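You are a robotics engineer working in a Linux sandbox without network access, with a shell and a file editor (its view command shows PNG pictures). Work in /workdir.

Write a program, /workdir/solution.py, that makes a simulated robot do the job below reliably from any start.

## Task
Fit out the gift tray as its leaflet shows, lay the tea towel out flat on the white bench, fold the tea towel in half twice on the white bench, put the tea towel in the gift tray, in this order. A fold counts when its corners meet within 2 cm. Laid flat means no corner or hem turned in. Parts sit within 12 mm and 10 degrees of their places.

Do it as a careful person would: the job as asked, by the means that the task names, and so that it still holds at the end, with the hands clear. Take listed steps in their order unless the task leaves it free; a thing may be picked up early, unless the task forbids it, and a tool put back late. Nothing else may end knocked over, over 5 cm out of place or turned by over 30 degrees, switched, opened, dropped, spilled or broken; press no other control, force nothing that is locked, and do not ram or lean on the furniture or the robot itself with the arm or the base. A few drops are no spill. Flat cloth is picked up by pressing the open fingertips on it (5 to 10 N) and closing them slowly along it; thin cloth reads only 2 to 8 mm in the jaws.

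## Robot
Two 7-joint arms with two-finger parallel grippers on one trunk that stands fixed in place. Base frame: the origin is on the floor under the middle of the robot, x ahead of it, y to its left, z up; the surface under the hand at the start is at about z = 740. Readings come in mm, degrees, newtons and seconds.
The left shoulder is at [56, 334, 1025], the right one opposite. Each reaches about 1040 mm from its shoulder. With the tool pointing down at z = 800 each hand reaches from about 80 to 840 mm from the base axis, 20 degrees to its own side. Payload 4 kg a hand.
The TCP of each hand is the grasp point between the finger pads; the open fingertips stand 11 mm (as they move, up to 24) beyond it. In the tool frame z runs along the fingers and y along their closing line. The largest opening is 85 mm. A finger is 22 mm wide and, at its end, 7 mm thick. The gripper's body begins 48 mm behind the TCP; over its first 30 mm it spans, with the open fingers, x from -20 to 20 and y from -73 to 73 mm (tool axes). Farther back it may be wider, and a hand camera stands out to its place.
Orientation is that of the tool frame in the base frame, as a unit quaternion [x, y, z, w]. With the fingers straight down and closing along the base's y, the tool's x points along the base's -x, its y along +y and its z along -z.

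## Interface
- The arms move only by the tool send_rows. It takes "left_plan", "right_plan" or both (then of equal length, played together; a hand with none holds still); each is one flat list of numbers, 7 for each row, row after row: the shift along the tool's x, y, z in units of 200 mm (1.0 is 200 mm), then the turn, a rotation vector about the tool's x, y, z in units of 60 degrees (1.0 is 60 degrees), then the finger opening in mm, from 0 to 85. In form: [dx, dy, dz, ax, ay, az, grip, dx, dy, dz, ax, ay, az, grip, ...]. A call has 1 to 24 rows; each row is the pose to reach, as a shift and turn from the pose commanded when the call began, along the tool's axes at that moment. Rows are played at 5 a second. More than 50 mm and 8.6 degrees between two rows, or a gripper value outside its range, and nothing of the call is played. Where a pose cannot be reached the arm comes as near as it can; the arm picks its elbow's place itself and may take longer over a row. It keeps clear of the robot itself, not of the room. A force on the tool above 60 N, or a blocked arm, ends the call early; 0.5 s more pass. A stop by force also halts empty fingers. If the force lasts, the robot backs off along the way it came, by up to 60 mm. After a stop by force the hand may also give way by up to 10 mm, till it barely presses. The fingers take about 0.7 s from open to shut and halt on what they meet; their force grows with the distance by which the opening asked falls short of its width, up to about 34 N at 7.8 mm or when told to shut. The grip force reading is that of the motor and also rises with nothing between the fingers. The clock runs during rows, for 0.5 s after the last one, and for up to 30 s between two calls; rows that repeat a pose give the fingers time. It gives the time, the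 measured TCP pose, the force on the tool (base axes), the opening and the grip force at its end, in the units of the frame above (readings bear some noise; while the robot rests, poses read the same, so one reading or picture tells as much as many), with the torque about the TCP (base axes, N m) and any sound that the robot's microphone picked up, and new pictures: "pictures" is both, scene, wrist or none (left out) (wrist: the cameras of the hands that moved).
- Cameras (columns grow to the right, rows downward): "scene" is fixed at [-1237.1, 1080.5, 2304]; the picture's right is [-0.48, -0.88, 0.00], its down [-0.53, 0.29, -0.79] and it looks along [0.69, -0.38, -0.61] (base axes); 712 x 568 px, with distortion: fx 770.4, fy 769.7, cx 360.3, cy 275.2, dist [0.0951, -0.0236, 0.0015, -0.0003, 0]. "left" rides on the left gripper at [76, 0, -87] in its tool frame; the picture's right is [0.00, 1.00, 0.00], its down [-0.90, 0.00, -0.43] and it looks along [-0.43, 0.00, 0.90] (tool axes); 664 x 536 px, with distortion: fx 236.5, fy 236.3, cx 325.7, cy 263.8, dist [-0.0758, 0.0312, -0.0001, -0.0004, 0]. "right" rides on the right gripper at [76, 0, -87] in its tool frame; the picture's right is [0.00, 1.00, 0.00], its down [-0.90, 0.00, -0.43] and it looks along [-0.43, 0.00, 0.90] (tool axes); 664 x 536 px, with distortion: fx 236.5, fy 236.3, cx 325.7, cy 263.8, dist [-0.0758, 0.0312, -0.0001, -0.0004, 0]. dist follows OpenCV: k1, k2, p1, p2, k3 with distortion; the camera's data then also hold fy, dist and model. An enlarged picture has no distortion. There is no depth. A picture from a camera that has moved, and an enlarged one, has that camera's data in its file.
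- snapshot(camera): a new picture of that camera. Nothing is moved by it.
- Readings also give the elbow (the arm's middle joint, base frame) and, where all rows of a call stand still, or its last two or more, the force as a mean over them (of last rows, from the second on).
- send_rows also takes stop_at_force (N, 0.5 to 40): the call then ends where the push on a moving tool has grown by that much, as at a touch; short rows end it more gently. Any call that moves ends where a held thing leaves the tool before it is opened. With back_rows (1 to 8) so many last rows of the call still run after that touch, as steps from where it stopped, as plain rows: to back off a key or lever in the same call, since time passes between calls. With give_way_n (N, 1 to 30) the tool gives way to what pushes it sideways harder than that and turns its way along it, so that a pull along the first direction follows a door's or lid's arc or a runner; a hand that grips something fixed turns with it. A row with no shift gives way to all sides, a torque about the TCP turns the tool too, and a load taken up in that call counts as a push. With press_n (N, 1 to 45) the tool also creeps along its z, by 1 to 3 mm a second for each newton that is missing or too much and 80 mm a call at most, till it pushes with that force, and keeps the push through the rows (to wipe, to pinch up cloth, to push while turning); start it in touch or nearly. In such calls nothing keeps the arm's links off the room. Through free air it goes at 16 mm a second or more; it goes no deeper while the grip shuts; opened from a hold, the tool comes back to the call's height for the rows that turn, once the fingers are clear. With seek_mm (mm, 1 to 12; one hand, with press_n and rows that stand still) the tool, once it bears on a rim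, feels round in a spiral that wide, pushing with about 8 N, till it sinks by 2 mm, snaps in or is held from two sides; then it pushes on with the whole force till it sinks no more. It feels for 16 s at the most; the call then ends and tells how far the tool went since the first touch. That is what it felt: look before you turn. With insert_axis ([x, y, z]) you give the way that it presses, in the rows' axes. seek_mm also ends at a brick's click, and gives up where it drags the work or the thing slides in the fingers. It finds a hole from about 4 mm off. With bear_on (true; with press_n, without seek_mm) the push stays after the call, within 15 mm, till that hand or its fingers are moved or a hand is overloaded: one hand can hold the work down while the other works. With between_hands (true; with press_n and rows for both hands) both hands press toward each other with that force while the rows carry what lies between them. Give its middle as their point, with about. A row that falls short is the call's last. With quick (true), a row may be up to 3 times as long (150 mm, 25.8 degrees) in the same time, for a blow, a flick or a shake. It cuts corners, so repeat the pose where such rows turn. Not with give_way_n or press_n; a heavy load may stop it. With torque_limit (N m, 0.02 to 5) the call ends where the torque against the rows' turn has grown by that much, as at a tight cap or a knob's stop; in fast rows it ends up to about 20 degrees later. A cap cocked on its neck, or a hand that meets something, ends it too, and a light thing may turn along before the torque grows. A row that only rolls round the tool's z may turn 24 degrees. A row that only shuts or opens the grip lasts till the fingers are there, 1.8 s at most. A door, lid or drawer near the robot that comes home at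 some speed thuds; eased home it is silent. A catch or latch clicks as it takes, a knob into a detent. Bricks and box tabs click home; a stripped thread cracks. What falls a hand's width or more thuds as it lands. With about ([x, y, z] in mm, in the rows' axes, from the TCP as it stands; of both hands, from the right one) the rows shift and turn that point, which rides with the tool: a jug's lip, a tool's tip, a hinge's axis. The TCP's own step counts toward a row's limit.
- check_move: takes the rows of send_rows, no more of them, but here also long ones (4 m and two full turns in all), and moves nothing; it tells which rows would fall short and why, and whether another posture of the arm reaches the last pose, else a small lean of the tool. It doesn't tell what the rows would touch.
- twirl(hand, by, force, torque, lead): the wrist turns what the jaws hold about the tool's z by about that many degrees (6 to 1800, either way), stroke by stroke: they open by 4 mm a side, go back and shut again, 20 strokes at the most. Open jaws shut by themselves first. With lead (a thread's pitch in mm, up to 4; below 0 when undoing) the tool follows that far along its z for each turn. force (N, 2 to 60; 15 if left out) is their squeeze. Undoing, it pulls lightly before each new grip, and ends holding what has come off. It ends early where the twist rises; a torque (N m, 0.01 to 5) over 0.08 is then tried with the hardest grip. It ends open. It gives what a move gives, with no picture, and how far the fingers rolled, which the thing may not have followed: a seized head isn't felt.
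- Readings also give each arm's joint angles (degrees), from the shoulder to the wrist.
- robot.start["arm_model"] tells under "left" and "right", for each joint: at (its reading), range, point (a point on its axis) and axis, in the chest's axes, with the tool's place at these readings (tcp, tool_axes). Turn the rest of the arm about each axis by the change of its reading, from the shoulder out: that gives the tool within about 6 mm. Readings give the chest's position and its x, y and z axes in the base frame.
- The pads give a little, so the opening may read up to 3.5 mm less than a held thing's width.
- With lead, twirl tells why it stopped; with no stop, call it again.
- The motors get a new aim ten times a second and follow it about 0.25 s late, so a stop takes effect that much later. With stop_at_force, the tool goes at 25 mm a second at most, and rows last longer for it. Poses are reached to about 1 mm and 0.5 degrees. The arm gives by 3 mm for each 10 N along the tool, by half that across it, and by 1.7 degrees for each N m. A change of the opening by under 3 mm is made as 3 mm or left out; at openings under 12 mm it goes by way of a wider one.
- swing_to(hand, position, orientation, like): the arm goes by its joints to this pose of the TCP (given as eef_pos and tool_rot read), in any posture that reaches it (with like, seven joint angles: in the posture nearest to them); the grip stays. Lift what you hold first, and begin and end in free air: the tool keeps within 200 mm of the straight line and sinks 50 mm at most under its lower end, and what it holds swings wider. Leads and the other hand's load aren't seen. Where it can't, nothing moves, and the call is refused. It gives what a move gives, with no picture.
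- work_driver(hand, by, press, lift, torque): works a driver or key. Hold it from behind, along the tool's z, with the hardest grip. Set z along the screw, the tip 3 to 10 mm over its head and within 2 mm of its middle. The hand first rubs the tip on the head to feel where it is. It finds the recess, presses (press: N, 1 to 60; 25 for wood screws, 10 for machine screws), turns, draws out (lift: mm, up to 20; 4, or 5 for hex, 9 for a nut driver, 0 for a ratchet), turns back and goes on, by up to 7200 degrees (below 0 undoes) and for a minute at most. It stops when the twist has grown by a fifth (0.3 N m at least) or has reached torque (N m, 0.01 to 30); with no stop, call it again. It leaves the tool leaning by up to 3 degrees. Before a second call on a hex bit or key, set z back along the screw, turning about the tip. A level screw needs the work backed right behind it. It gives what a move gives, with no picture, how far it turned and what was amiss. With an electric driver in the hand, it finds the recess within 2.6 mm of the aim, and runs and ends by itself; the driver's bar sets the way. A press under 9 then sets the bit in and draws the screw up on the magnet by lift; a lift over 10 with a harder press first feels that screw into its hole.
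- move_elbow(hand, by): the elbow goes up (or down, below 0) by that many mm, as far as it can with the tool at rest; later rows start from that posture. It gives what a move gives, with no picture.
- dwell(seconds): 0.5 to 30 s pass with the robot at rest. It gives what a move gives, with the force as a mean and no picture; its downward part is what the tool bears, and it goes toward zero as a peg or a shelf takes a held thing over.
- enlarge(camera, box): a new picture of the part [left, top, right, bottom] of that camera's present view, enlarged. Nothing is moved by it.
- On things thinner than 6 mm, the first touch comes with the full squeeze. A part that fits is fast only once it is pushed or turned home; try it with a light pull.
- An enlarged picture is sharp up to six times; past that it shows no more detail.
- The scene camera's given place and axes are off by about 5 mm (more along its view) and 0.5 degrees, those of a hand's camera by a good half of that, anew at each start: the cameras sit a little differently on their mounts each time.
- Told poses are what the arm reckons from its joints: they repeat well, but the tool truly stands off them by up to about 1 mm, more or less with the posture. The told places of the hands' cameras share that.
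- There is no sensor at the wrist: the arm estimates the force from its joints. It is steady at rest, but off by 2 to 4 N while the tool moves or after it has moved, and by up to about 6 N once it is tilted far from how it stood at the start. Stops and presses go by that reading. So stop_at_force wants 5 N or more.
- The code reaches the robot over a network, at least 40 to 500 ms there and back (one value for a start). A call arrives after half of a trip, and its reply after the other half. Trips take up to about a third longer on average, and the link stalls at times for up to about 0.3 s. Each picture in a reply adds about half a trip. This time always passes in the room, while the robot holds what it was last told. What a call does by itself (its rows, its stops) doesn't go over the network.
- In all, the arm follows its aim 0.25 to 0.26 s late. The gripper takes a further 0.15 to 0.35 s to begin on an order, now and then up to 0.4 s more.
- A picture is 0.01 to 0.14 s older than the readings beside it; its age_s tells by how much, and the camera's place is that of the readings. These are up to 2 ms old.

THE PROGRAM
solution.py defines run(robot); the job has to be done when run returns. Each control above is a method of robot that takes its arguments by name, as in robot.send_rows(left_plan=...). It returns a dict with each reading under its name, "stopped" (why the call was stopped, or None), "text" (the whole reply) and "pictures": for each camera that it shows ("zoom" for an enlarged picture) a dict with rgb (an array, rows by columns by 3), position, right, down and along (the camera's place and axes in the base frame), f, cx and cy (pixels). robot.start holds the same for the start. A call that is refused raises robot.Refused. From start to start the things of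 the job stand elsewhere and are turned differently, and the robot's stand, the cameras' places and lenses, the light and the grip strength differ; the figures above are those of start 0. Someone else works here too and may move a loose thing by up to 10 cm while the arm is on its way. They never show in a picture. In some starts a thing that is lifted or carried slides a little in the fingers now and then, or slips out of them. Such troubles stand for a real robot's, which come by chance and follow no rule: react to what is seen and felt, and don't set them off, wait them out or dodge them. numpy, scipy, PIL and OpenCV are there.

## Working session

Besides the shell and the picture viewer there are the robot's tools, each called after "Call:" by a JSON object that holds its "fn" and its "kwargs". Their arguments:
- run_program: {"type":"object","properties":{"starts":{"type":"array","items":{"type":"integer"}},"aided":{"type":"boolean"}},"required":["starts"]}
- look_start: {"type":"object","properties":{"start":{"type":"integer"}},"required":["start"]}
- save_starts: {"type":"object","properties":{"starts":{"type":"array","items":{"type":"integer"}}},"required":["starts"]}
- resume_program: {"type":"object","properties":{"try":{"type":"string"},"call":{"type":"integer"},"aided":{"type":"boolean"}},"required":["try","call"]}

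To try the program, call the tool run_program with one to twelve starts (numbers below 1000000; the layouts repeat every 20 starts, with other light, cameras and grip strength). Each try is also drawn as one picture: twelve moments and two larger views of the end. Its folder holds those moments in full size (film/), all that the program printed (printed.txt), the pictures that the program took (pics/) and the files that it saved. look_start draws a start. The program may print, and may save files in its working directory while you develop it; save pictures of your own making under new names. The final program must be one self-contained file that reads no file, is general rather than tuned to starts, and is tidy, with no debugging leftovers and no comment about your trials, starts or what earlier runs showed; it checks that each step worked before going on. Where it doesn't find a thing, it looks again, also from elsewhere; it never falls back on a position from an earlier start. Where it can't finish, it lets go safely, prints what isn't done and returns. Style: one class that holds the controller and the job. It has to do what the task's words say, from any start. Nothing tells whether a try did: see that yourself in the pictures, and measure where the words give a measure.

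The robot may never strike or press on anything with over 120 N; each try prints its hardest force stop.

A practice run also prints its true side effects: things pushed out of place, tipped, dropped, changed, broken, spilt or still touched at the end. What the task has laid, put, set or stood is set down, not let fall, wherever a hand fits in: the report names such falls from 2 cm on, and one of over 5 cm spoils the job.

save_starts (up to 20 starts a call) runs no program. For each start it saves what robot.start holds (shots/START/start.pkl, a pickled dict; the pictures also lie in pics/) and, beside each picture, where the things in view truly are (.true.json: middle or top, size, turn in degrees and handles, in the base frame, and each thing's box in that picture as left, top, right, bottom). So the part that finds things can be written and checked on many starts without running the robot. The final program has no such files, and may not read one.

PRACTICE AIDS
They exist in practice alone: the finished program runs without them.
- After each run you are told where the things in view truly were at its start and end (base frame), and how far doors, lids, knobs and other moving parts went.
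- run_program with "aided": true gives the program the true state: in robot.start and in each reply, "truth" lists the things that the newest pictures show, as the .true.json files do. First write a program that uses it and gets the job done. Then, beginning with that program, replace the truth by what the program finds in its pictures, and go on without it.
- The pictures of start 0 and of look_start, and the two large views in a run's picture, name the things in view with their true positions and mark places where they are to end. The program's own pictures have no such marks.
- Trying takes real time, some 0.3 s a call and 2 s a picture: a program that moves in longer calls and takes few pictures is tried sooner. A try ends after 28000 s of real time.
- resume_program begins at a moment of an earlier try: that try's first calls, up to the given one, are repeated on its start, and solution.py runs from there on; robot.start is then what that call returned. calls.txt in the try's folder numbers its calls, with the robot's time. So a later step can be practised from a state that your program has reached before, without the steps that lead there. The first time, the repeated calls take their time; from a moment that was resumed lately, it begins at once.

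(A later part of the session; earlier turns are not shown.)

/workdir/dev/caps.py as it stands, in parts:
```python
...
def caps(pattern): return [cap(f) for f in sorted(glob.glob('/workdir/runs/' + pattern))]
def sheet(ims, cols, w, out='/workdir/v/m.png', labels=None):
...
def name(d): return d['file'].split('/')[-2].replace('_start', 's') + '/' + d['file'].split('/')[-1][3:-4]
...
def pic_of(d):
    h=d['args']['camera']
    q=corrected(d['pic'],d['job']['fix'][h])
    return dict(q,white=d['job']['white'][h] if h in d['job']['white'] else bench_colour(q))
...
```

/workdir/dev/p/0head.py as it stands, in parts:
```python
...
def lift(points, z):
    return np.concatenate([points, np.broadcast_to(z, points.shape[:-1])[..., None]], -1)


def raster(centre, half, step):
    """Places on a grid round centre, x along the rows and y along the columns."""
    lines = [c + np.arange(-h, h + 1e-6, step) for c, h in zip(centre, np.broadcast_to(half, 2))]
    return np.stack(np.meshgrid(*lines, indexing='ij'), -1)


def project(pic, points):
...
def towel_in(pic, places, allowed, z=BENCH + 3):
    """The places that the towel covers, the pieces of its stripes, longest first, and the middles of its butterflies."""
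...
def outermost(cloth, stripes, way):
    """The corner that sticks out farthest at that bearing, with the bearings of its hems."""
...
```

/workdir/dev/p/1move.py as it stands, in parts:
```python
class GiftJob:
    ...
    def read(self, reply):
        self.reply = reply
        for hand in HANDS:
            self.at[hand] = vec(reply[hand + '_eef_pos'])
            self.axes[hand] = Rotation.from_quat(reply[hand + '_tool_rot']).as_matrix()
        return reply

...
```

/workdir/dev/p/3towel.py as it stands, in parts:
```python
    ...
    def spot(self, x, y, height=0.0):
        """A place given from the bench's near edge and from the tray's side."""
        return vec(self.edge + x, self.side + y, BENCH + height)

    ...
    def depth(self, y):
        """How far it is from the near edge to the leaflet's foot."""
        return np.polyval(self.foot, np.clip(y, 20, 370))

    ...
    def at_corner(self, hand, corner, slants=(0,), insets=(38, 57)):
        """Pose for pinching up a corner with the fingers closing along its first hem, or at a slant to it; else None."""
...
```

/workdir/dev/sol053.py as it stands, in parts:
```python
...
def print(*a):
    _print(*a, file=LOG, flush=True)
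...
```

```bash
cd /workdir; cat dev/t55.py; python3 dev/t55.py 056 | cut -c1-400
```

```text
import re,glob,sys
for f in sorted(sum([glob.glob('runs/%s_start*/log.txt'%r) for r in sys.argv[1:]],[])):
    out=[]; act=''
    for l in open(f):
        if 'LAY' in l: act+='A' if 'LAY 1' in l else 'T'
        elif 'MEND' in l: act+='M'+('f' if int(re.search(r'x(-?\d+)',l)[1])>150 else 'n')+l.split()[-1]
        elif 'STROKE smooth' in l: act+='S'+('f' if int(re.search(r'l\[(-?\d+)',l)[1])>150 else 'n')
        elif ' grab ' in l: act+='g'
        elif '!!' in l: act+='!'
        elif l.startswith('FLAT'): out.append('=FLAT\n   '); act=''
        elif l.startswith(('FOLD1','FOLD2','STOWED','RELAID')) and out: out.pop(); act=''
        m=re.search(r"lookl \S+ a\S+ \[(.*?)\] (?:n\[(\S+)\])?",l)
        if m: out.append('%s(%s%s)'%(act,'/'.join(re.findall(r"/(\d+)",m[1])),';'+str(max(eval('['+m[2]+']'))) if m[2] else '')); act=''
    print(f[5:16],' '.join(out))
056_start60 () ggT(163/38) ggT(106/165) ggT(2/152) A(10/2;13) Sf(1/2;2) =FLAT
    (184/304) !(182/303) ggT(16/90;72) A(68/4;8) T(15/28;20) A(26/7;8) T(61/26;38)
056_start61 () gggT(11/21;169) A(13/4;8) Sf(0/6;-2) Sn(1/5;-1) gggT(6/11;109) A(14/1;14) Sf(4/0;5) =FLAT
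   
056_start65 () ggT(35/50;89) ggT(300/22) T(46/13;88) gggT(4/10;93) A(5/1;2) Sf(1/3;2) =FLAT
    !()
056_start68 () ggggT(25/21;79) T(7/29;112) A(8/4;14) Sf(1/5;1)
056_start69 () gg!() gg!() ggg!() ggg!(328) gg!(301)
056_start70 (296) gg!() ggT(3/181) A(16/5;19) Sf(2/7;2) Sn(3/2;2) =FLAT
    (9/5;1) (193/286) !(193/286) gggT(34/26;98) T(7/74;137) A(11/17;13) Sn(11/4;2) Sf(2/3;2) =FLAT
    (4/7;2) !(218)
056_start71 () ggT(14/31;121) A(7/8;4) Sn(7/4;2) Sf(5/4;1) =FLAT
    !(320) gg!(318) g!() gggT(2/140;77) A(5/9;37) A(23/2;1) Sf(3/5;7) =FLAT
   
056_start72 () ggT(16/23;95) A(26/2;5) T(18) T(16/41;17) A(19/4;10) T(47/3;20) T(293/44) ggT(16/26;94) A(7/3;8) =FLAT
    !(196/300)
056_start73 () ggT(51/88;89) gggT(17/55;78) A(24/24;15) Sn(24/20;12) Sf(2/20;2) Sn(8/20;2) A(20/4;6) Sf(0/4;1) ggT(3/42;90)
056_start75 (324) ggg!() () gggT(20/49;119) A(22/15;8) T!() gg!() ggg!()
056_start76 (280) ggg!() ggg!(325) ggT(11/8;136) T(13/35;135) A(7/5;1) Sf(2/5;1) =FLAT
    (11/14;2) (182) !(182)
056_start78 () ggT(42/133;91) ggT(25/299) A(12/8;33) T(11/37;19) Sn(9/8;11) Sf(2/7;7) A(38/5;6) T!() gggT(45/100;121)
```

```bash
cd /workdir; sed -n '/^END/,$p' runs/056_start69/log.txt | cut -c1-200 | head -50; echo; sed -n '/^END/,$p' runs/056_start76/log.txt | cut -c1-200 | head -40
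```

```text
END bench t56 182 155 468.0
#27 t58 lookl [249,224] a-2 []  m6 | 0.31 [[189,309,1],[118,189,1],[364,174,1],[278,356,5]] [139,201,100,246,221,231]
#31   pinch l [170,272] y195 l0 z3 w7.3>6.4
#47 t98  low l z1330 err [0,3,0] [-43,-53,-304]
#50   grab L294 w2.0
#59 t129  low r z1524 err [3,-2,1] [-35,43,-483]
#62   grab L471 w1.5
      stretch 462 -> 495
#74 t159 lookr [235,548] a-2 ['405/23']  m5 | 0.55 [[66,548,80],[261,212,1],[29,20,10],[282,367,5]] [396,429,291,301,533,156]
#78   pinch r [56,51] y286 l0 z-2 w3.5>3.3
#80 t179 !! the tea towel lies out of reach
#89 t201 lookl [170,133] a-18 []  m1 | 0.14 [[178,272,1],[233,219,3],[182,199,20],[257,203,1]] [76,77,104,57,75,28]
#93   pinch l [234,237] y188 l0 z3 w9.7>7.3
#109 t242  low l z1384 err [-6,-11,-3] [27,47,-321]
#112   grab L316 w2.0
#124 t274  low r z1495 err [21,-6,14] [-51,93,-483]
#127   grab L466 w2.4
      stretch 455 -> 496
#140 t306 lookr [212,532] a0 ['116/312', '229/199']  m4 | 0.46 [[80,41,2],[250,390,4],[50,550,84],[283,235,1]] [388,400,280,268,516,158]
#144   pinch r [86,83] y328 l0 z-1 w11.7>11.2
#146 t323 !! the tea towel lies out of reach
#155 t344 lookl [186,163] a-16 []  m4 | 0.16 [[158,188,1],[168,219,5],[106,362,1],[159,271,2]] [32,105,83,155,181,52]
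#159   pinch l [138,327] y212 l0 z-1 w4.4>3.5
#172 t388  low l z1494 err [-1,2,0] [-47,-25,-475]
#175   grab L462 w1.5
#193 t424  low r z1486 err [3,-6,1] [15,81,-463]
#196   grab L458 w1.5
#205 t456  low l z1524 err [1,-2,-1] [72,-32,-483]
#208   grab L480 w1.5
      stretch 469 -> 494
#220 t490 lookr [229,570] a0 ['298/130']  m4 | 0.47 [[75,20,2],[285,363,4],[67,546,81],[234,187,1]] [402,403,230,294,531,183]
#224   pinch r [91,28] y273 l0 z-2 w1.5>1.5
#226 t505 !! the tea towel lies out of reach
#235 t529 lookl [151,192] a33 []  m1 | 0.18 [[201,211,26],[218,221,1],[99,220,3],[202,234,3]] [31,103,32,119,104,20]
#239   pinch l [224,251] y213 l0 z1 w4.0>4.0
#258 t572  low l z1302 err [-10,13,16] [-30,-23,-274]
#261   grab L244 w1.5
#273 t602  low r z1499 err [1,-9,1] [-52,15,-472]
#276   grab L458 w2.0
#288 t637  low l z1500 err [2,5,-1] [1,-66,-474]
#291   grab L465 w1.5
      stretch 455 -> 496
#305 t671 lookr [226,542] a-3 ['431/6']  m6 | 0.54 [[67,551,69],[258,185,1],[45,27,8],[268,389,9]] [418,425,265,265,527,204]
#309   pinch r [46,68] y325 l0 z-1 w10.8>10.8
#311 t688 !! the tea towel lies out of reach
#320 t711 lookl [126,189] a28 ['100/328']  m2 | 0.14 [[240,270,1],[148,197,1],[167,206,23],[243,198,1]] [117,79,72,30,99,95]
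#324   pinch l [220,185] y142 l0 z2 w2.9>2.4
#340 t754  low l z1331 err [-25,-15,8] [30,36,-281]
#343   grab L261 w1.5
#352 t784  low r z1524 err [3,-3,1] [12,79,-491]

END bench t61 230 105 486.0
#27 t63 lookl [201,404] a-13 ['148/280']  m2 | 0.23 [[263,289,1],[190,166,1],[382,172,96],[327,321,1]] [143,185,71,214,192,206]
#31   pinch l [230,168] y237 l0 z1 w5.2>5.2
#47 t108  low l z1330 err [10,4,11] [12,-8,-300]
#50   grab L278 w1.6
#62 t141  low r z1504 err [-4,7,1] [-56,-21,-471]
#65   grab L458 w2.4
#74 t178  low l z1524 err [13,11,2] [-38,-79,-499]
#77   grab L487 w1.6
      stretch 475 -> 500
      [pink [273 703 767] y21 t8]
#90 t220 lookr [235,508] a-6 ['407/21']  m9 | 0.53 [[260,206,1],[64,547,44],[282,366,1],[41,44,8]] [395,402,272,286,161,504]
#94   pinch r [39,87] y329 l0 z-1 w4.0>4.0
      [div [435 615 767] y-90 t0]
#96 t237 !! the tea towel lies out of reach
#105 t260 lookl [204,121] a-32 []  m1 | 0.14 [[205,186,1],[83,287,1],[250,181,1],[195,171,1]] [158,55,18,197,45,161]
#109   pinch l [227,189] y111 l0 z3 w6.8>6.0
#125 t309  low l z1368 err [-14,4,2] [79,22,-325]
#128   grab L323 w2.8
#140 t341  low r z1502 err [-11,14,4] [-4,-12,-470]
#143   grab L453 w1.6
#152 t374  low l z1524 err [4,1,1] [-18,-39,-484]
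#155   grab L470 w1.6
      stretch 462 -> 495
      [div [435 614 767] y-90 t3]
      [div [435 615 767] y-90 t0]
#168 t409 lookr [236,505] a-2 ['252/176', '118/310']  m8 | 0.52 [[270,369,2],[75,58,9],[242,239,8],[68,551,53]] [367,360,276,246,133,495]
#172   pinch r [70,97] y156 l0 z-1 w4.0>4.0
#174 t427 !! the tea towel lies out of reach
#183 t451 lookl [139,151] a-13 ['103/325']  m1 | 0.13 [[238,290,1],[215,240,55],[241,236,1],[200,196,2]] [77,57,101,60,54,70]
#187   pinch l [149,267] y161 l0 z4 w6.8>5.2
#206 t498  low l z1270 err [-9,23,6] [1,-21,-253]
#209   grab L235 w10.0
#218 t529  low r z1524 err [-1,-5,2] [36,55,-481]
#221   grab L472 w1.6
      stretch 463 -> 496
      [div [435 614 767] y-90 t4]
#233 t560 lookr [249,504] a-5 ['419/9']  m8 | 0.53 [[222,221,1],[62,549,53],[281,383,1],[15,52,3]] [368,424,267,279,172,501]
#237   pinch r [33,92] y313 l0 z-1 w3.6>3.6
      [div [435 615 767] y-90 t0]
```

```bash
cd /workdir; grep -c "out of reach" runs/05[3-6]_start*/log.txt | grep -v ':0'; diff <(cat dev/p_x5/3towel.py) dev/p/3towel.py | head -150
```

```text
runs/053_start82/log.txt:3
runs/056_start69/log.txt:5
runs/056_start70/log.txt:1
runs/056_start75/log.txt:3
runs/056_start76/log.txt:2
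39a40,47
>     def make_room(self):
>         """Nudges back the end of the leaflet that leaves too little room for the flat towel."""
>         y = 70 if self.foot[0] > 0 else 330
>         start = self.spot(self.depth(y) - 30, y, 14)
>         self.go('left', (*pose(start + 90 * UP, 180, -28), 0), pose(start, 180, -28), rest=1)
>         self.go('left', self.shifted('left', vec(25 + min(332 - self.depth(y), 48), 0, 0)), step=8, stop_at_force=15)
>         self.go('left', self.shifted('left', vec(-25, 0, 15)), self.shifted('left', vec(-25, 0, 100)))
> 
126c134
<             raise Stuck("the hands don't get at the tea towel")
---
>             raise Stuck("the hands don't get down to the bench")
131c139
<         """Drags the cloth under each hand's pose along the bench."""
---
>         """Drags what lies under each hand's pose along the bench."""
214c222
<                    if point[0] < self.edge + self.depth(point[1] - self.side) - 25]
---
>                    if point[0] < self.edge + min(self.depth(point[1] - self.side) - 25, 270)]
306,310c314,319
<             self.draw_pair([(start, 310), (start - 75, 265), (60, 55), (22, 22)], middle, span, step=28)
<             return self.release(*HANDS)
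<         # The free hem goes down past the bench's edge, so that it is drawn up onto the bench and can't turn in.
<         end = min(room - 6, 335) - STRIPE
<         self.draw_pair([(start, 255), (start + 70, 240), (end - 35, 60)], middle, span, step=28)
---
>             end, path = 26, [(start, 310), (start - 75, 265), (61, 60)]
>         else:
>             # The free hem goes down past the bench's edge, so that it is drawn up onto the bench and can't turn in.
>             end = min(room - 6, 335) - STRIPE
>             path = [(start, 255), (start + 70, 240), (end - 35, 60)]
>         self.draw_pair(path, middle, span, step=28)
323,331d331
<     def mend(self, cloth, hem, narrow):
<         """Lifts a long hem beside its corners, so that these drop out from under it, and sets it down again."""
<         corners, beyond = hem_corners(cloth, hem)
<         way = -1 if beyond else 1
<         self.pinch({hand: self.at_corner(hand, corner, insets=(50, 68)) for hand, corner in corners.items()})
<         places = {hand: self.over(hand)[:2] + (way * lack, 0) for hand, lack in zip(HANDS, np.clip(narrow, 0, 12))}
<         self.hold({hand: [(*(place - (32 * way, 0)), 70, self.yaw[hand])] for hand, place in places.items()}, step=20, rest=2)
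<         self.set_down(places, way)
< 
349c349
<         lays, touches, squared = 0, [], 0
---
>         lays, strokes, squared, nudged = 0, [], 0, False
351c351
<             cloth, stripes, marks = self.look(leaflet=count < 2)
---
>             cloth, stripes, marks = self.look(leaflet=count < 2 or nudged)
357a358,362
>             nudged = count > 0 and not self.room_made and min(self.depth(0), self.depth(TOWEL[1])) < 318
>             if nudged:
>                 self.room_made = True
>                 self.make_room()
>                 continue
359,366c364,372
<                 if laid and min(flaws) < 12 and max(flaws) < 45 and narrowing(hems).max() < 22 and len(touches) < 4 and touches.count(self.mend) < 3:
<                     hem = hems[np.argmax(flaws)]
<                     turned_in = corner_gap(cloth, hem) > 7 or max(flaws) > 26 or max(flaws) > 8 and self.smooth in touches[-1:]
<                     touches.append(self.mend if turned_in else self.smooth)
<                     touches[-1](cloth, hem, narrowing(hems))
<                     continue
<                 touches = []
<                 for k in np.argsort(np.maximum(flaws, 8), kind='stable')[:2 * (lays < 5)]:
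---
>                 if laid and narrowing(hems).max() < 22 and len(strokes) < 4:
>                     pleated = [flaws[k] < 50 and corner_gap(cloth, hems[k]) <= 7 for k in (0, 1)]
>                     k = np.argmax(flaws) if all(pleated) else 0
>                     if (all(pleated) or pleated[0] and flaws[0] > 8) and all(flaws[k] < was - 2 for hem, was in strokes if hem == k):
>                         strokes.append((k, flaws[k]))
>                         self.smooth(cloth, hems[k], narrowing(hems))
>                         continue
>                 strokes = []
>                 for k in np.argsort(np.maximum(flaws, 8), kind='stable')[:2 * (lays < 6)]:
415c421
<         self.pinch({hand: self.touching(hand, middle + (0, 3.5), [yaw]) for hand, middle in zip(HANDS, corners.mean(1))})
---
>         self.pinch({hand: self.touching(hand, middle, [yaw]) for hand, middle in zip(HANDS, corners.mean(1))}, 11)
419c425
<         self.lay_folded(min(172, self.depth(100) - 166, self.depth(370) - 166), 194, 125)
---
>         self.lay_folded(min(172, self.depth(100) - 166, self.depth(370) - 166), 200, 125)
428c434
<     def pinch_doubled(self, cloth, manners):
---
>     def pinch_doubled(self, cloth):
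431c437
<         middle, out = middle - 2.5 * heading(turn), heading(turn + 90)
---
>         out = heading(turn + 90)
435,436c441,442
<         for inset, lean, opening, force in manners:
<             touch = self.touching('left', hem - inset * out, [270 + turn], opening, lean)
---
>         for inset, force in ((20, 11), (23, 15), (14, 11), (20, 15)):
>             touch = self.touching('left', hem - inset * out, [270 + turn], 50, 18)
438c444
<             if self.drawn_in(hem, turn) > 22:
---
>             if self.drawn_in(hem, turn) > 22 and self.width('left') < 7.5:
441c447
<             self.play({'left': [self.shifted('left', 0, share * opening) for share in (0, 0, 0, 0.25, 0.5, 0.75, 1, 1, 1)]}, press_n=4)
---
>             self.play({'left': [self.shifted('left', 0, opening) for opening in (0, 0, 0, 12, 25, 38, 50, 50, 50)]}, press_n=4)
449c455
<         self.lay_folded(x, 134, 150)
---
>         self.lay_folded(x, 150, 150)
451,467c457,483
<     def scoop(self, cloth, depth):
<         """Slides a finger of each hand that far under the folded towel's last fold and lifts it."""
<         middle, size, turn, _ = oblong(cloth)
<         folds = {hand: middle + SIDE[hand] * 88 * heading(turn) - size[1] / 2 * heading(turn + 90) for hand in HANDS}
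< 
<         def steps(*rows):
<             return {hand: [scooping(vec(folds[hand] + (SIDE[hand] * x, y), BENCH + z), opening) for x, y, z, opening in rows] for hand in HANDS}
<         self.move(steps((25, -12, 120, 46), (0, -12, 50, 46)), rest=1)
<         self.move(steps((0, -12, 1, 46)), step=15, rest=1)
<         self.move(steps((0, depth, 0.5, 46)), step=10, rest=1)
<         self.play(steps(*[(0, depth, 1, opening) for opening in (36, 26, 16, 0, 0)]))
<         self.take_line(50)
<         self.carry_line([(*(self.line() + (0, 45, 0)), 75, 40)])
< 
<     def stow(self):
<         """Draws the scooped towel over the boxes into the tray's wide bay."""
<         self.carry_line([(*self.line(), 230, 25)] + [
---
>     def grip_fold(self, cloth, depth, pinned, roll, force):
>         """Holds the folded towel down that far from its last fold with one finger of each hand; the other turns the fold up."""
>         middle, _, turn, _ = oblong(cloth)
>         along, out, opening, poses = heading(turn), heading(turn + 90), depth + 12, {}
>         for hand in HANDS:
>             place = middle + SIDE[hand] * 86 * along
>             fold = np.percentile((cloth[np.abs((cloth - place) @ along) < 14] - place) @ out, 0.5)
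>             poses[hand] = (*pose(vec(place + (fold + depth - opening / 2) * out, BENCH + 9), 180 + turn, 0, roll), opening)
>         self.press(poses, force)
>         shares = vec(np.linspace(0, 1, 8)[1:], 1, 1)
>         self.play({hand: [self.shifted(hand, -self.axes[hand][:, 1] * pinned * min(share * opening, opening - 8) / 2, opening * (1 - share))
>                           for share in shares] for hand in HANDS}, press_n=force)
>         self.take_line(roll)
> 
>     def lift_fold(self):
>         self.carry_line([(*self.line(), 25, 7), (*(self.line() + (0, 45, 0)), 85, 10)])
> 
>     def leave_fold(self, brush):
>         across = vec(heading(self.line()[2] + 90), 0)
>         rows = (((0, 0, 20), (0, 0, 20), (8, 1, 20), (16, 3, 20), (20, 8, 20), (26, 20, 20), (32, 35, 20), (32, 65, 20), (25, 95, 20)) if brush else
```

```bash
cd /workdir; cat dev/caps.py; ls runs/056_start69 | head -30; cat dev/t61.py | head -40
```

```text
import pickle, glob, cv2, numpy as np
def cap(f):
    d = pickle.load(open(f, 'rb')); p = d['pic']
    p['rgb'] = cv2.imdecode(p['rgb'], cv2.IMREAD_COLOR)
    d['file'] = f
    return d
def caps(pattern): return [cap(f) for f in sorted(glob.glob('/workdir/runs/' + pattern))]
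def sheet(ims, cols, w, out='/workdir/v/m.png', labels=None):
    h = int(max(w * im.shape[0] / im.shape[1] for im in ims)); tiles = []
    for i, im in enumerate(ims):
        if im.dtype != np.uint8: im = np.clip(im, 0, 255).astype(np.uint8)
        if im.ndim == 2: im = np.dstack([im] * 3)
        t = np.zeros((h, w, 3), np.uint8); r = cv2.resize(im[..., ::-1], (w, int(w * im.shape[0] / im.shape[1])), interpolation=cv2.INTER_AREA); t[:r.shape[0]] = r
        if labels: cv2.putText(t, str(labels[i]), (3, 13), 0, 0.45, (0, 0, 255), 1)
        tiles.append(t)
    while len(tiles) % cols: tiles.append(tiles[0] * 0)
    cv2.imwrite(out, np.vstack([np.hstack(tiles[i:i + cols]) for i in range(0, len(tiles), cols)]))
def name(d): return d['file'].split('/')[-2].replace('_start', 's') + '/' + d['file'].split('/')[-1][3:-4]
exec(open('/workdir/dev/p/0head.py').read())
np.set_printoptions(precision=1,suppress=True,linewidth=250)
def pic_of(d):
    h=d['args']['camera']
    q=corrected(d['pic'],d['job']['fix'][h])
    return dict(q,white=d['job']['white'][h] if h in d['job']['white'] else bench_colour(q))
def ortho(q,P,z):
    uv=project(q,lift(P,z)).astype(np.float32); return cv2.remap(q['rgb'],uv[...,0],uv[...,1],1)
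calls.txt
cap001_searchtray.pkl
cap002_survey.pkl
cap003_survey.pkl
cap004_survey.pkl
cap005_survey.pkl
cap006_survey.pkl
cap007_survey.pkl
cap008_survey.pkl
cap009_viewtray.pkl
cap010_measurebench.pkl
cap011_look.pkl
cap012_lowestpoint.pkl
cap013_lowestpoint.pkl
cap014_lowestpoint.pkl
cap015_lowestpoint.pkl
cap016_lowestpoint.pkl
cap017_lowestpoint.pkl
cap018_look.pkl
cap019_look.pkl
cap020_lowestpoint.pkl
cap021_lowestpoint.pkl
cap022_lowestpoint.pkl
cap023_lowestpoint.pkl
cap024_lowestpoint.pkl
cap025_lowestpoint.pkl
cap026_lowestpoint.pkl
cap027_look.pkl
cap028_look.pkl
cap029_lowestpoint.pkl
src=open('/workdir/dev/t53.py').read()
src=src.replace("j.worst=lambda o:20","j.worst=lambda o:20; j.full=n%2; j.z=dict(a=0,b=0)").replace("di=[0,50]","di=[0,50,50]")
exec(src)
# tray recoveries
for tx,ty,depth in LAYOUTS:
    r=Fake(); j=G['GiftJob'](r); j.tray=vec(tx,ty)
    for h in HANDS: j.swing(h,*PARKED[h])
    j.holding=lambda h:True; 
    for top,a in ((vec(tx,ty+300,743),5),(vec(tx,ty+160,743),0),(vec(tx,ty-20,747),0),(vec(tx+30,ty+680,749),-10)):
        j.raise_divider(top,a)
    j.go('right',pose(j.in_tray(60,135,915),180,0,45)); j.carry('right',850,60,70); j.seat_divider('right',60); j.let_go('right',16); j.park('right')
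    j.go('left',pose((tx,ty+600,775),200)); j.carry('left',855,0,-68); j.set_aside(-58); j.let_go('left',50); j.push_box('blue',j.in_tray(-45,104,786))
    j.edge,j.side,j.board,j.foot=tx-199,ty+135,470,vec(.17,272); j.make_room()
    print(tx,ty,r.bad)
```

```bash
cd /workdir/dev; cat > t62.py <<'E'
import sys; sys.path.insert(0,'/workdir/dev')
from caps import *
import glob
G={}
exec(''.join(open(f).read() for f in sorted(glob.glob('/workdir/dev/p/[0-8]*.py'))),G)
def job(d):
    j=G['GiftJob'].__new__(G['GiftJob']); vars(j).update(d['job']); return j
if __name__=='__main__':
  for pat in ('056_start69','056_start76','056_start75','056_start70'):
    for d in caps(pat+'/cap*look*'):
        if d['args']['camera']!='right': continue
        j=job(d); pic=pic_of(d)
        places=raster(j.spot(210,300)[:2],(210,297),1.5)
        cloth,stripes,_=towel_in(pic,places,places[...,0]<j.edge+j.depth(places[...,1]-j.side)+4)
        c=outermost(cloth[cloth[:,0]>=min(j.edge+135,cloth[:,0].max())],stripes,30)
        print(name(d),'foot',j.foot*(100,1),'corner',c[0]-j.spot(0,0)[:2],c[1:],j.at_corner('left',c,(0,30,-30,60,-60)) is not None)
E
python3 t62.py
```

```text
056s69/018_look foot [ 14.  345.4] corner [254.7 529. ] (np.float64(167.48814262980397), np.float64(257.488142629804)) False
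056s69/027_look foot [ 14.  345.4] corner [263.9 528.8] (np.float64(166.7916529063251), np.float64(256.7916529063251)) False
056s69/039_look foot [ 14.  345.4] corner [262.6 528.9] (np.float64(166.39781429695785), np.float64(256.39781429695785)) False
056s69/052_look foot [ 14.  345.4] corner [247.4 530.5] (np.float64(166.9544398391943), np.float64(256.95443983919427)) False
056s69/060_look foot [ 14.  345.4] corner [253.5 530.5] (np.float64(166.7643246112579), np.float64(256.7643246112579)) False
056s76/021_look foot [ 22.  350.2] corner [196.1 541.1] (np.float64(168.0343172205813), np.float64(258.03431722058133)) False
056s76/032_look foot [  3.  322.3] corner [204.9 541. ] (np.float64(168.33068752863366), np.float64(258.3306875286337)) False
056s76/041_look foot [  2.  326.2] corner [279.  383.1] (np.float64(-127.11869404703081), np.float64(-217.11869404703083)) True
056s75/020_look foot [ -5.  383.5] corner [292.5 532.5] (np.float64(131.0871137214872), np.float64(221.0871137214872)) False
056s75/033_look foot [ 11.  307.1] corner [282.  532.5] (np.float64(130.19471461848053), np.float64(220.19471461848053)) False
056s75/046_look foot [ 10. 311.] corner [285.4 547.3] (np.float64(169.9487207060345), np.float64(259.94872070603446)) False
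056s75/062_look foot [  9.  312.9] corner [294.7 545.7] (np.float64(169.04611454240793), np.float64(259.04611454240796)) False
056s75/070_look foot [ 10. 311.] corner [277.5 529.5] (np.float64(129.4353830549576), np.float64(219.4353830549576)) False
056s70/017_look foot [  6.  370.6] corner [229.5 501. ] (np.float64(131.11881553021445), np.float64(221.11881553021445)) False
056s70/024_look foot [-21.  425.9] corner [222.  502.5] (np.float64(132.90003953353852), np.float64(222.90003953353852)) False
056s70/052_look foot [-21.  425.9] corner [232.5 502.5] (np.float64(131.548642897685), np.float64(221.548642897685)) False
```

```bash
cd /workdir/dev; cat > /tmp/v.py <<'E'
import sys; sys.path.insert(0,'/workdir/dev')
from t62 import *
ims=[];L=[]
for pat in ('056_start69/cap018*','056_start76/cap021*','056_start75/cap020*','056_start70/cap017*'):
    d=caps(pat)[0]; j=job(d); pic=pic_of(d)
    places=raster(j.spot(210,300)[:2],(210,297),1.5)
    cloth,stripes,_=towel_in(pic,places,places[...,0]<j.edge+j.depth(places[...,1]-j.side)+4)
    im=pic['rgb'].copy(); uv=project(pic,lift(cloth[::7],743)).astype(int)
    for u,v in uv:
        if 0<=v<im.shape[0] and 0<=u<im.shape[1]: im[v,u]=(255,0,0)
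    ims.append(im); L.append(name(d))
sheet(ims,2,700,labels=L)
E
python3 /tmp/v.py
```

```text
(no output)
```

View /workdir/v/m.png

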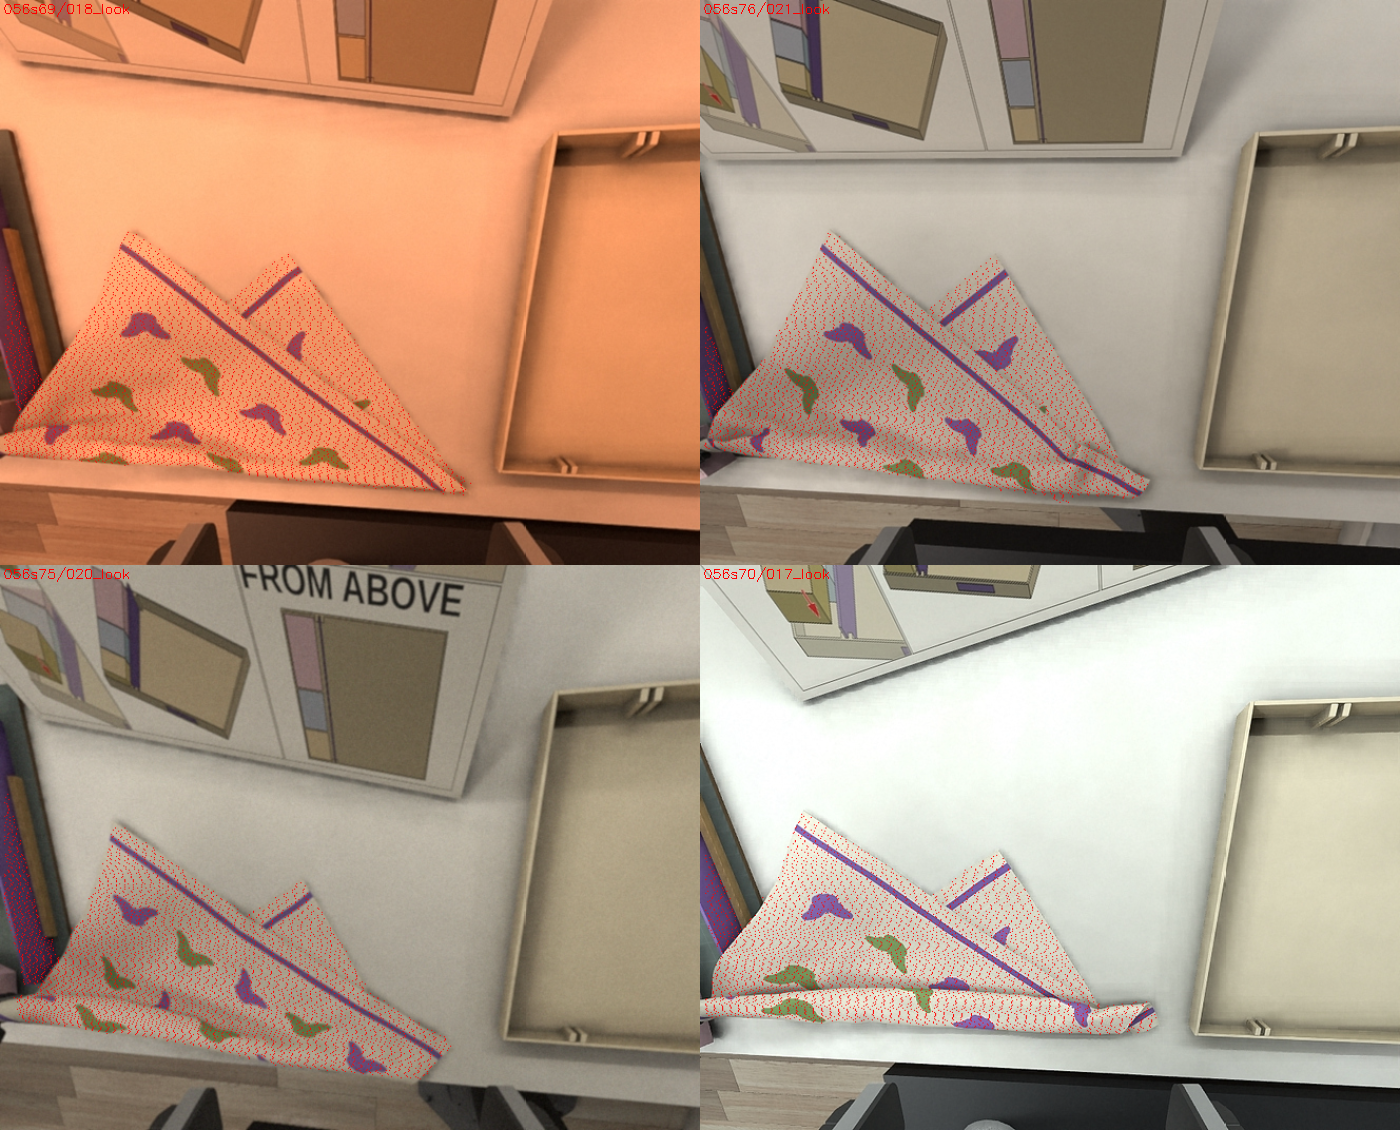

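```bash
cd /workdir; grep -hE "^(FOLD2|RELAID|STOWED|FOLD1)|GRIP|hang w" runs/056_start*/log.txt | cut -c1-190; cat dev/t58.py
```

```text
FOLD1 t659 [314,216] true [2,7] [-1,9]
FOLD1 t944 [315,216] true [-3,2] [-4,5]
FOLD2 #416 t992 worst 10 stack [[-3,10],[0,12],[1,4]] z [1,2,3,5] top 27 size [216,167] quarter [6,0,161,216]
#420 GRIP (26, 1, 7, 8) z 1.5 2.0 w 3.6 3.9 [[-3,9],[0,12],[0,3]] moved [-3,9]
      hang w 2.1 2.7 [[-3,4,-3],[5,7,-2],[-3,11,6]] length 154
RELAID brush1 #429 t1030 worst 7 stack [[-2,7],[5,8],[1,3]] z [1,2,3,6] top 19 size [217,165] quarter [4,1,162,216]
#435 GRIP (40, 1, 7, 8) z -0.5 0.7 w 11.7 4.8 [[-1,8],[5,9],[0,3]] moved [13,-5]
STOWED brush0 t1064 worst 179 stack [[-140,50],[-158,50],[5,-15]] [[97,64,1],[-43,114,51],[-61,114,43],[102,49,3]] 809.0
FOLD1 t1404 [315,218] true [5,6] [2,8]
FOLD2 #587 t1454 worst 24 stack [[4,9],[-4,12],[7,-9]] z [1,1,11,16] top 21 size [218,167] quarter [17,3,153,217]
#591 GRIP (34, 0, 7, 8) z -0.2 1.6 w 6.0 3.3 [[4,8],[-5,10],[4,-10]] moved [2,-16]
FOLD1 t759 [314,216] true [6,6] [7,6]
FOLD2 #301 t804 worst 17 stack [[10,7],[-5,10],[-4,8]] z [1,3,12,13] top 25 size [224,162] quarter [3,1,160,225]
#305 GRIP (34, 0, 7, 8) z -0.1 0.9 w 7.2 6.0 [[10,8],[-6,10],[-1,0]] moved [3,-14]
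      hang w 4.8 2.8 [[9,14,-2],[-13,31,3],[-6,31,21]] length 141
RELAID brush1 #314 t843 worst 21 stack [[5,9],[-14,7],[-6,-6]] z [1,2,11,12] top 27 size [224,162] quarter [16,-3,140,238]
#318 GRIP (26, 1, 7, 8) z 1.3 1.9 w 4.0 3.2 [[6,8],[-14,7],[-5,-6]] moved [5,-4]
      hang w 4.0 3.2 [[8,14,-2],[-7,29,1],[-3,30,22]] length 140
RELAID brush0 #327 t875 worst 19 stack [[5,8],[-8,9],[0,-9]] z [1,2,11,12] top 20 size [220,163] quarter [17,3,148,218]
#331 GRIP (34, 0, 7, 8) z -0.2 1.1 w 6.0 5.5 [[6,6],[-10,6],[0,-20]] moved [8,-15]
      hang w 4.8 2.0 [[14,19,9],[-12,34,11],[7,34,43]] length 153
RELAID brush0 #340 t914 worst 35 stack [[11,-4],[-11,-4],[7,-33]] z [1,2,10,11] top 22 size [219,171] quarter [32,1,137,219]
#344 GRIP (30, 1, 7, 16) z 0.2 0.9 w 6.0 6.5 [[11,-5],[-12,-2],[3,-30]] moved [8,-5]
FOLD1 t908 [315,216] true [-3,11] [-5,9]
FOLD2 #378 t953 worst 16 stack [[6,7],[5,9],[5,-6]] z [1,1,2,8] top 27 size [214,165] quarter [13,4,153,214]
#382 GRIP (26, 1, 7, 8) z 2.0 2.2 w 4.4 6.5 [[6,6],[5,8],[6,-8]] moved [2,1]
      hang w 4.1 2.0 [[7,6,6],[7,9,5],[10,12,35]] length 146
RELAID brush0 #391 t991 worst 24 stack [[7,1],[7,3],[10,-21]] z [1,3,4,7] top 22 size [216,163] quarter [21,3,144,216]
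#397 GRIP (30, 1, 7, 16) z 0.6 1.7 w 5.6 8.0 [[7,0],[6,3],[7,-31]] moved [11,-7]
STOWED brush1 t1026 worst 57 stack [[4,-1],[4,-1],[1,-56]] [[100,49,27],[104,48,29],[104,48,31],[101,-7,16]] 780.0
FOLD1 t502 [314,216] true [-2,13] [-4,6]
FOLD2 #218 t540 worst 19 stack [[8,5],[5,9],[9,-10]] z [1,4,6,9] top 16 size [215,164] quarter [15,3,150,215]
#222 GRIP (26, 1, 7, 8) z 1.9 1.8 w 4.3 7.5 [[8,5],[6,9],[10,-11]] moved [1,-3]
      hang w 4.3 3.5 [[10,2,3],[11,13,5],[16,19,32]] length 149
RELAID brush0 #231 t576 worst 28 stack [[11,0],[12,3],[19,-20]] z [1,3,5,7] top 18 size [218,164] quarter [19,1,146,219]
#235 GRIP (30, 1, 18, 8) z 5.9 6.2 w 7.5 4.3 [[11,0],[13,3],[20,-25]] moved [-1,11]
      hang w 3.2 4.1 [[11,6,3],[12,19,5],[25,24,40]] length 156
RELAID brush0 #244 t610 worst 46 stack [[12,-1],[13,-1],[24,-39]] z [1,3,8,7] top 24 size [219,166] quarter [32,1,138,226]
#248 GRIP (40, 1, 7, 8) z 0.4 2.7 w 10.4 4.1 [[12,0],[13,0],[22,-38]] moved [6,1]
      hang w 10.4 3.2 [[-26,2,-2],[-28,13,-2],[23,71,37]] length 145
FOLD1 t1035 [313,214] true [-2,1] [-1,-5]
FOLD2 #426 t1076 worst 26 stack [[2,4],[1,3],[15,-18]] z [1,2,7,14] top 27 size [222,162] quarter [18,1,143,223]
#430 GRIP (30, 1, 7, 16) z 0.8 0.9 w 4.3 6.4 [[3,4],[1,3],[15,-18]] moved [6,-4]
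FOLD1 t354 [318,216] true [5,5] [5,11]
FOLD2 #174 t391 worst 11 stack [[7,5],[3,8],[1,4]] z [1,2,6,12] top 13 size [219,163] quarter [3,0,161,216]
#178 GRIP (30, 1, 7, 16) z 0.7 1.7 w 8.8 5.6 [[7,6],[4,8],[2,5]] moved [5,-4]
FOLD1 t1207 [319,216] true [12,20] [3,-4]
FOLD2 #575 t1247 worst 29 stack [[18,23],[8,4],[20,0]] z [1,1,19,21] top 25 size [226,165] quarter [23,1,141,221]
#579 GRIP (40, 1, 7, 8) z 0.6 1.5 w 11.5 5.9 [[18,24],[9,5],[20,-1]] moved [2,1]
      hang w 10.8 3.6 [[-5,-20,-14],[-15,21,-14],[30,51,26]] length 131
RELAID brush1 #588 t1280 worst 93 stack [[-19,-3],[-43,29],[28,-30]] z [7,2,22,5] top 35 size [229,201] quarter [29,0,139,233]
FOLD1 t936 [321,215] true [16,4] [18,17]
FOLD2 #407 t984 worst 28 stack [[-3,28],[-11,26],[-9,22]] z [2,1,8,8] top 17 size [219,164] quarter [6,2,160,219]
#411 GRIP (40, 1, 7, 8) z 0.8 0.8 w 4.3 11.3 [[-4,28],[-12,26],[-5,15]] moved [2,6]
      hang w 4.1 10.3 [[3,8,-18],[-5,23,-10],[-4,22,5]] length 125
RELAID brush0 #420 t1015 worst 22 stack [[0,22],[-8,19],[-5,5]] z [1,1,10,8] top 21 size [218,169] quarter [16,5,155,216]
#426 GRIP (26, 1, 7, 8) z 2.4 2.2 w 6.5 6.0 [[0,23],[-8,20],[-2,2]] moved [1,0]
STOWED brush0 t1051 worst 169 stack [[-146,42],[-145,24],[-11,-1]] [[104,46,2],[-42,88,77],[-41,70,71],[93,45,4]] 821.0
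FOLD1 t790 [326,217] true [18,-18] [18,7]
FOLD2 #343 t843 worst 37 stack [[-9,34],[5,0],[7,13]] z [5,1,6,6] top 19 size [221,176] quarter [18,0,161,220]
#347 GRIP (30, 1, 7, 16) z 0.6 1.2 w 2.4 4.4 [[-9,33],[5,-1],[13,-4]] moved [4,0]
      hang w 2.4 3.6 [[-55,-56,-13],[-50,-37,-13],[29,14,17]] length 143
import sys
from caps import *
D=[d for p in sys.argv[1].split(',') for d in caps(p)]
sheet([d['pic']['rgb'] for d in D][:16],4,400,labels=[name(d)+' #%d'%d['call'] for d in D][:16])
```

```bash
cd /workdir/dev; python3 t58.py '056_start*/cap*shut*'
```

```text
(no output)
```

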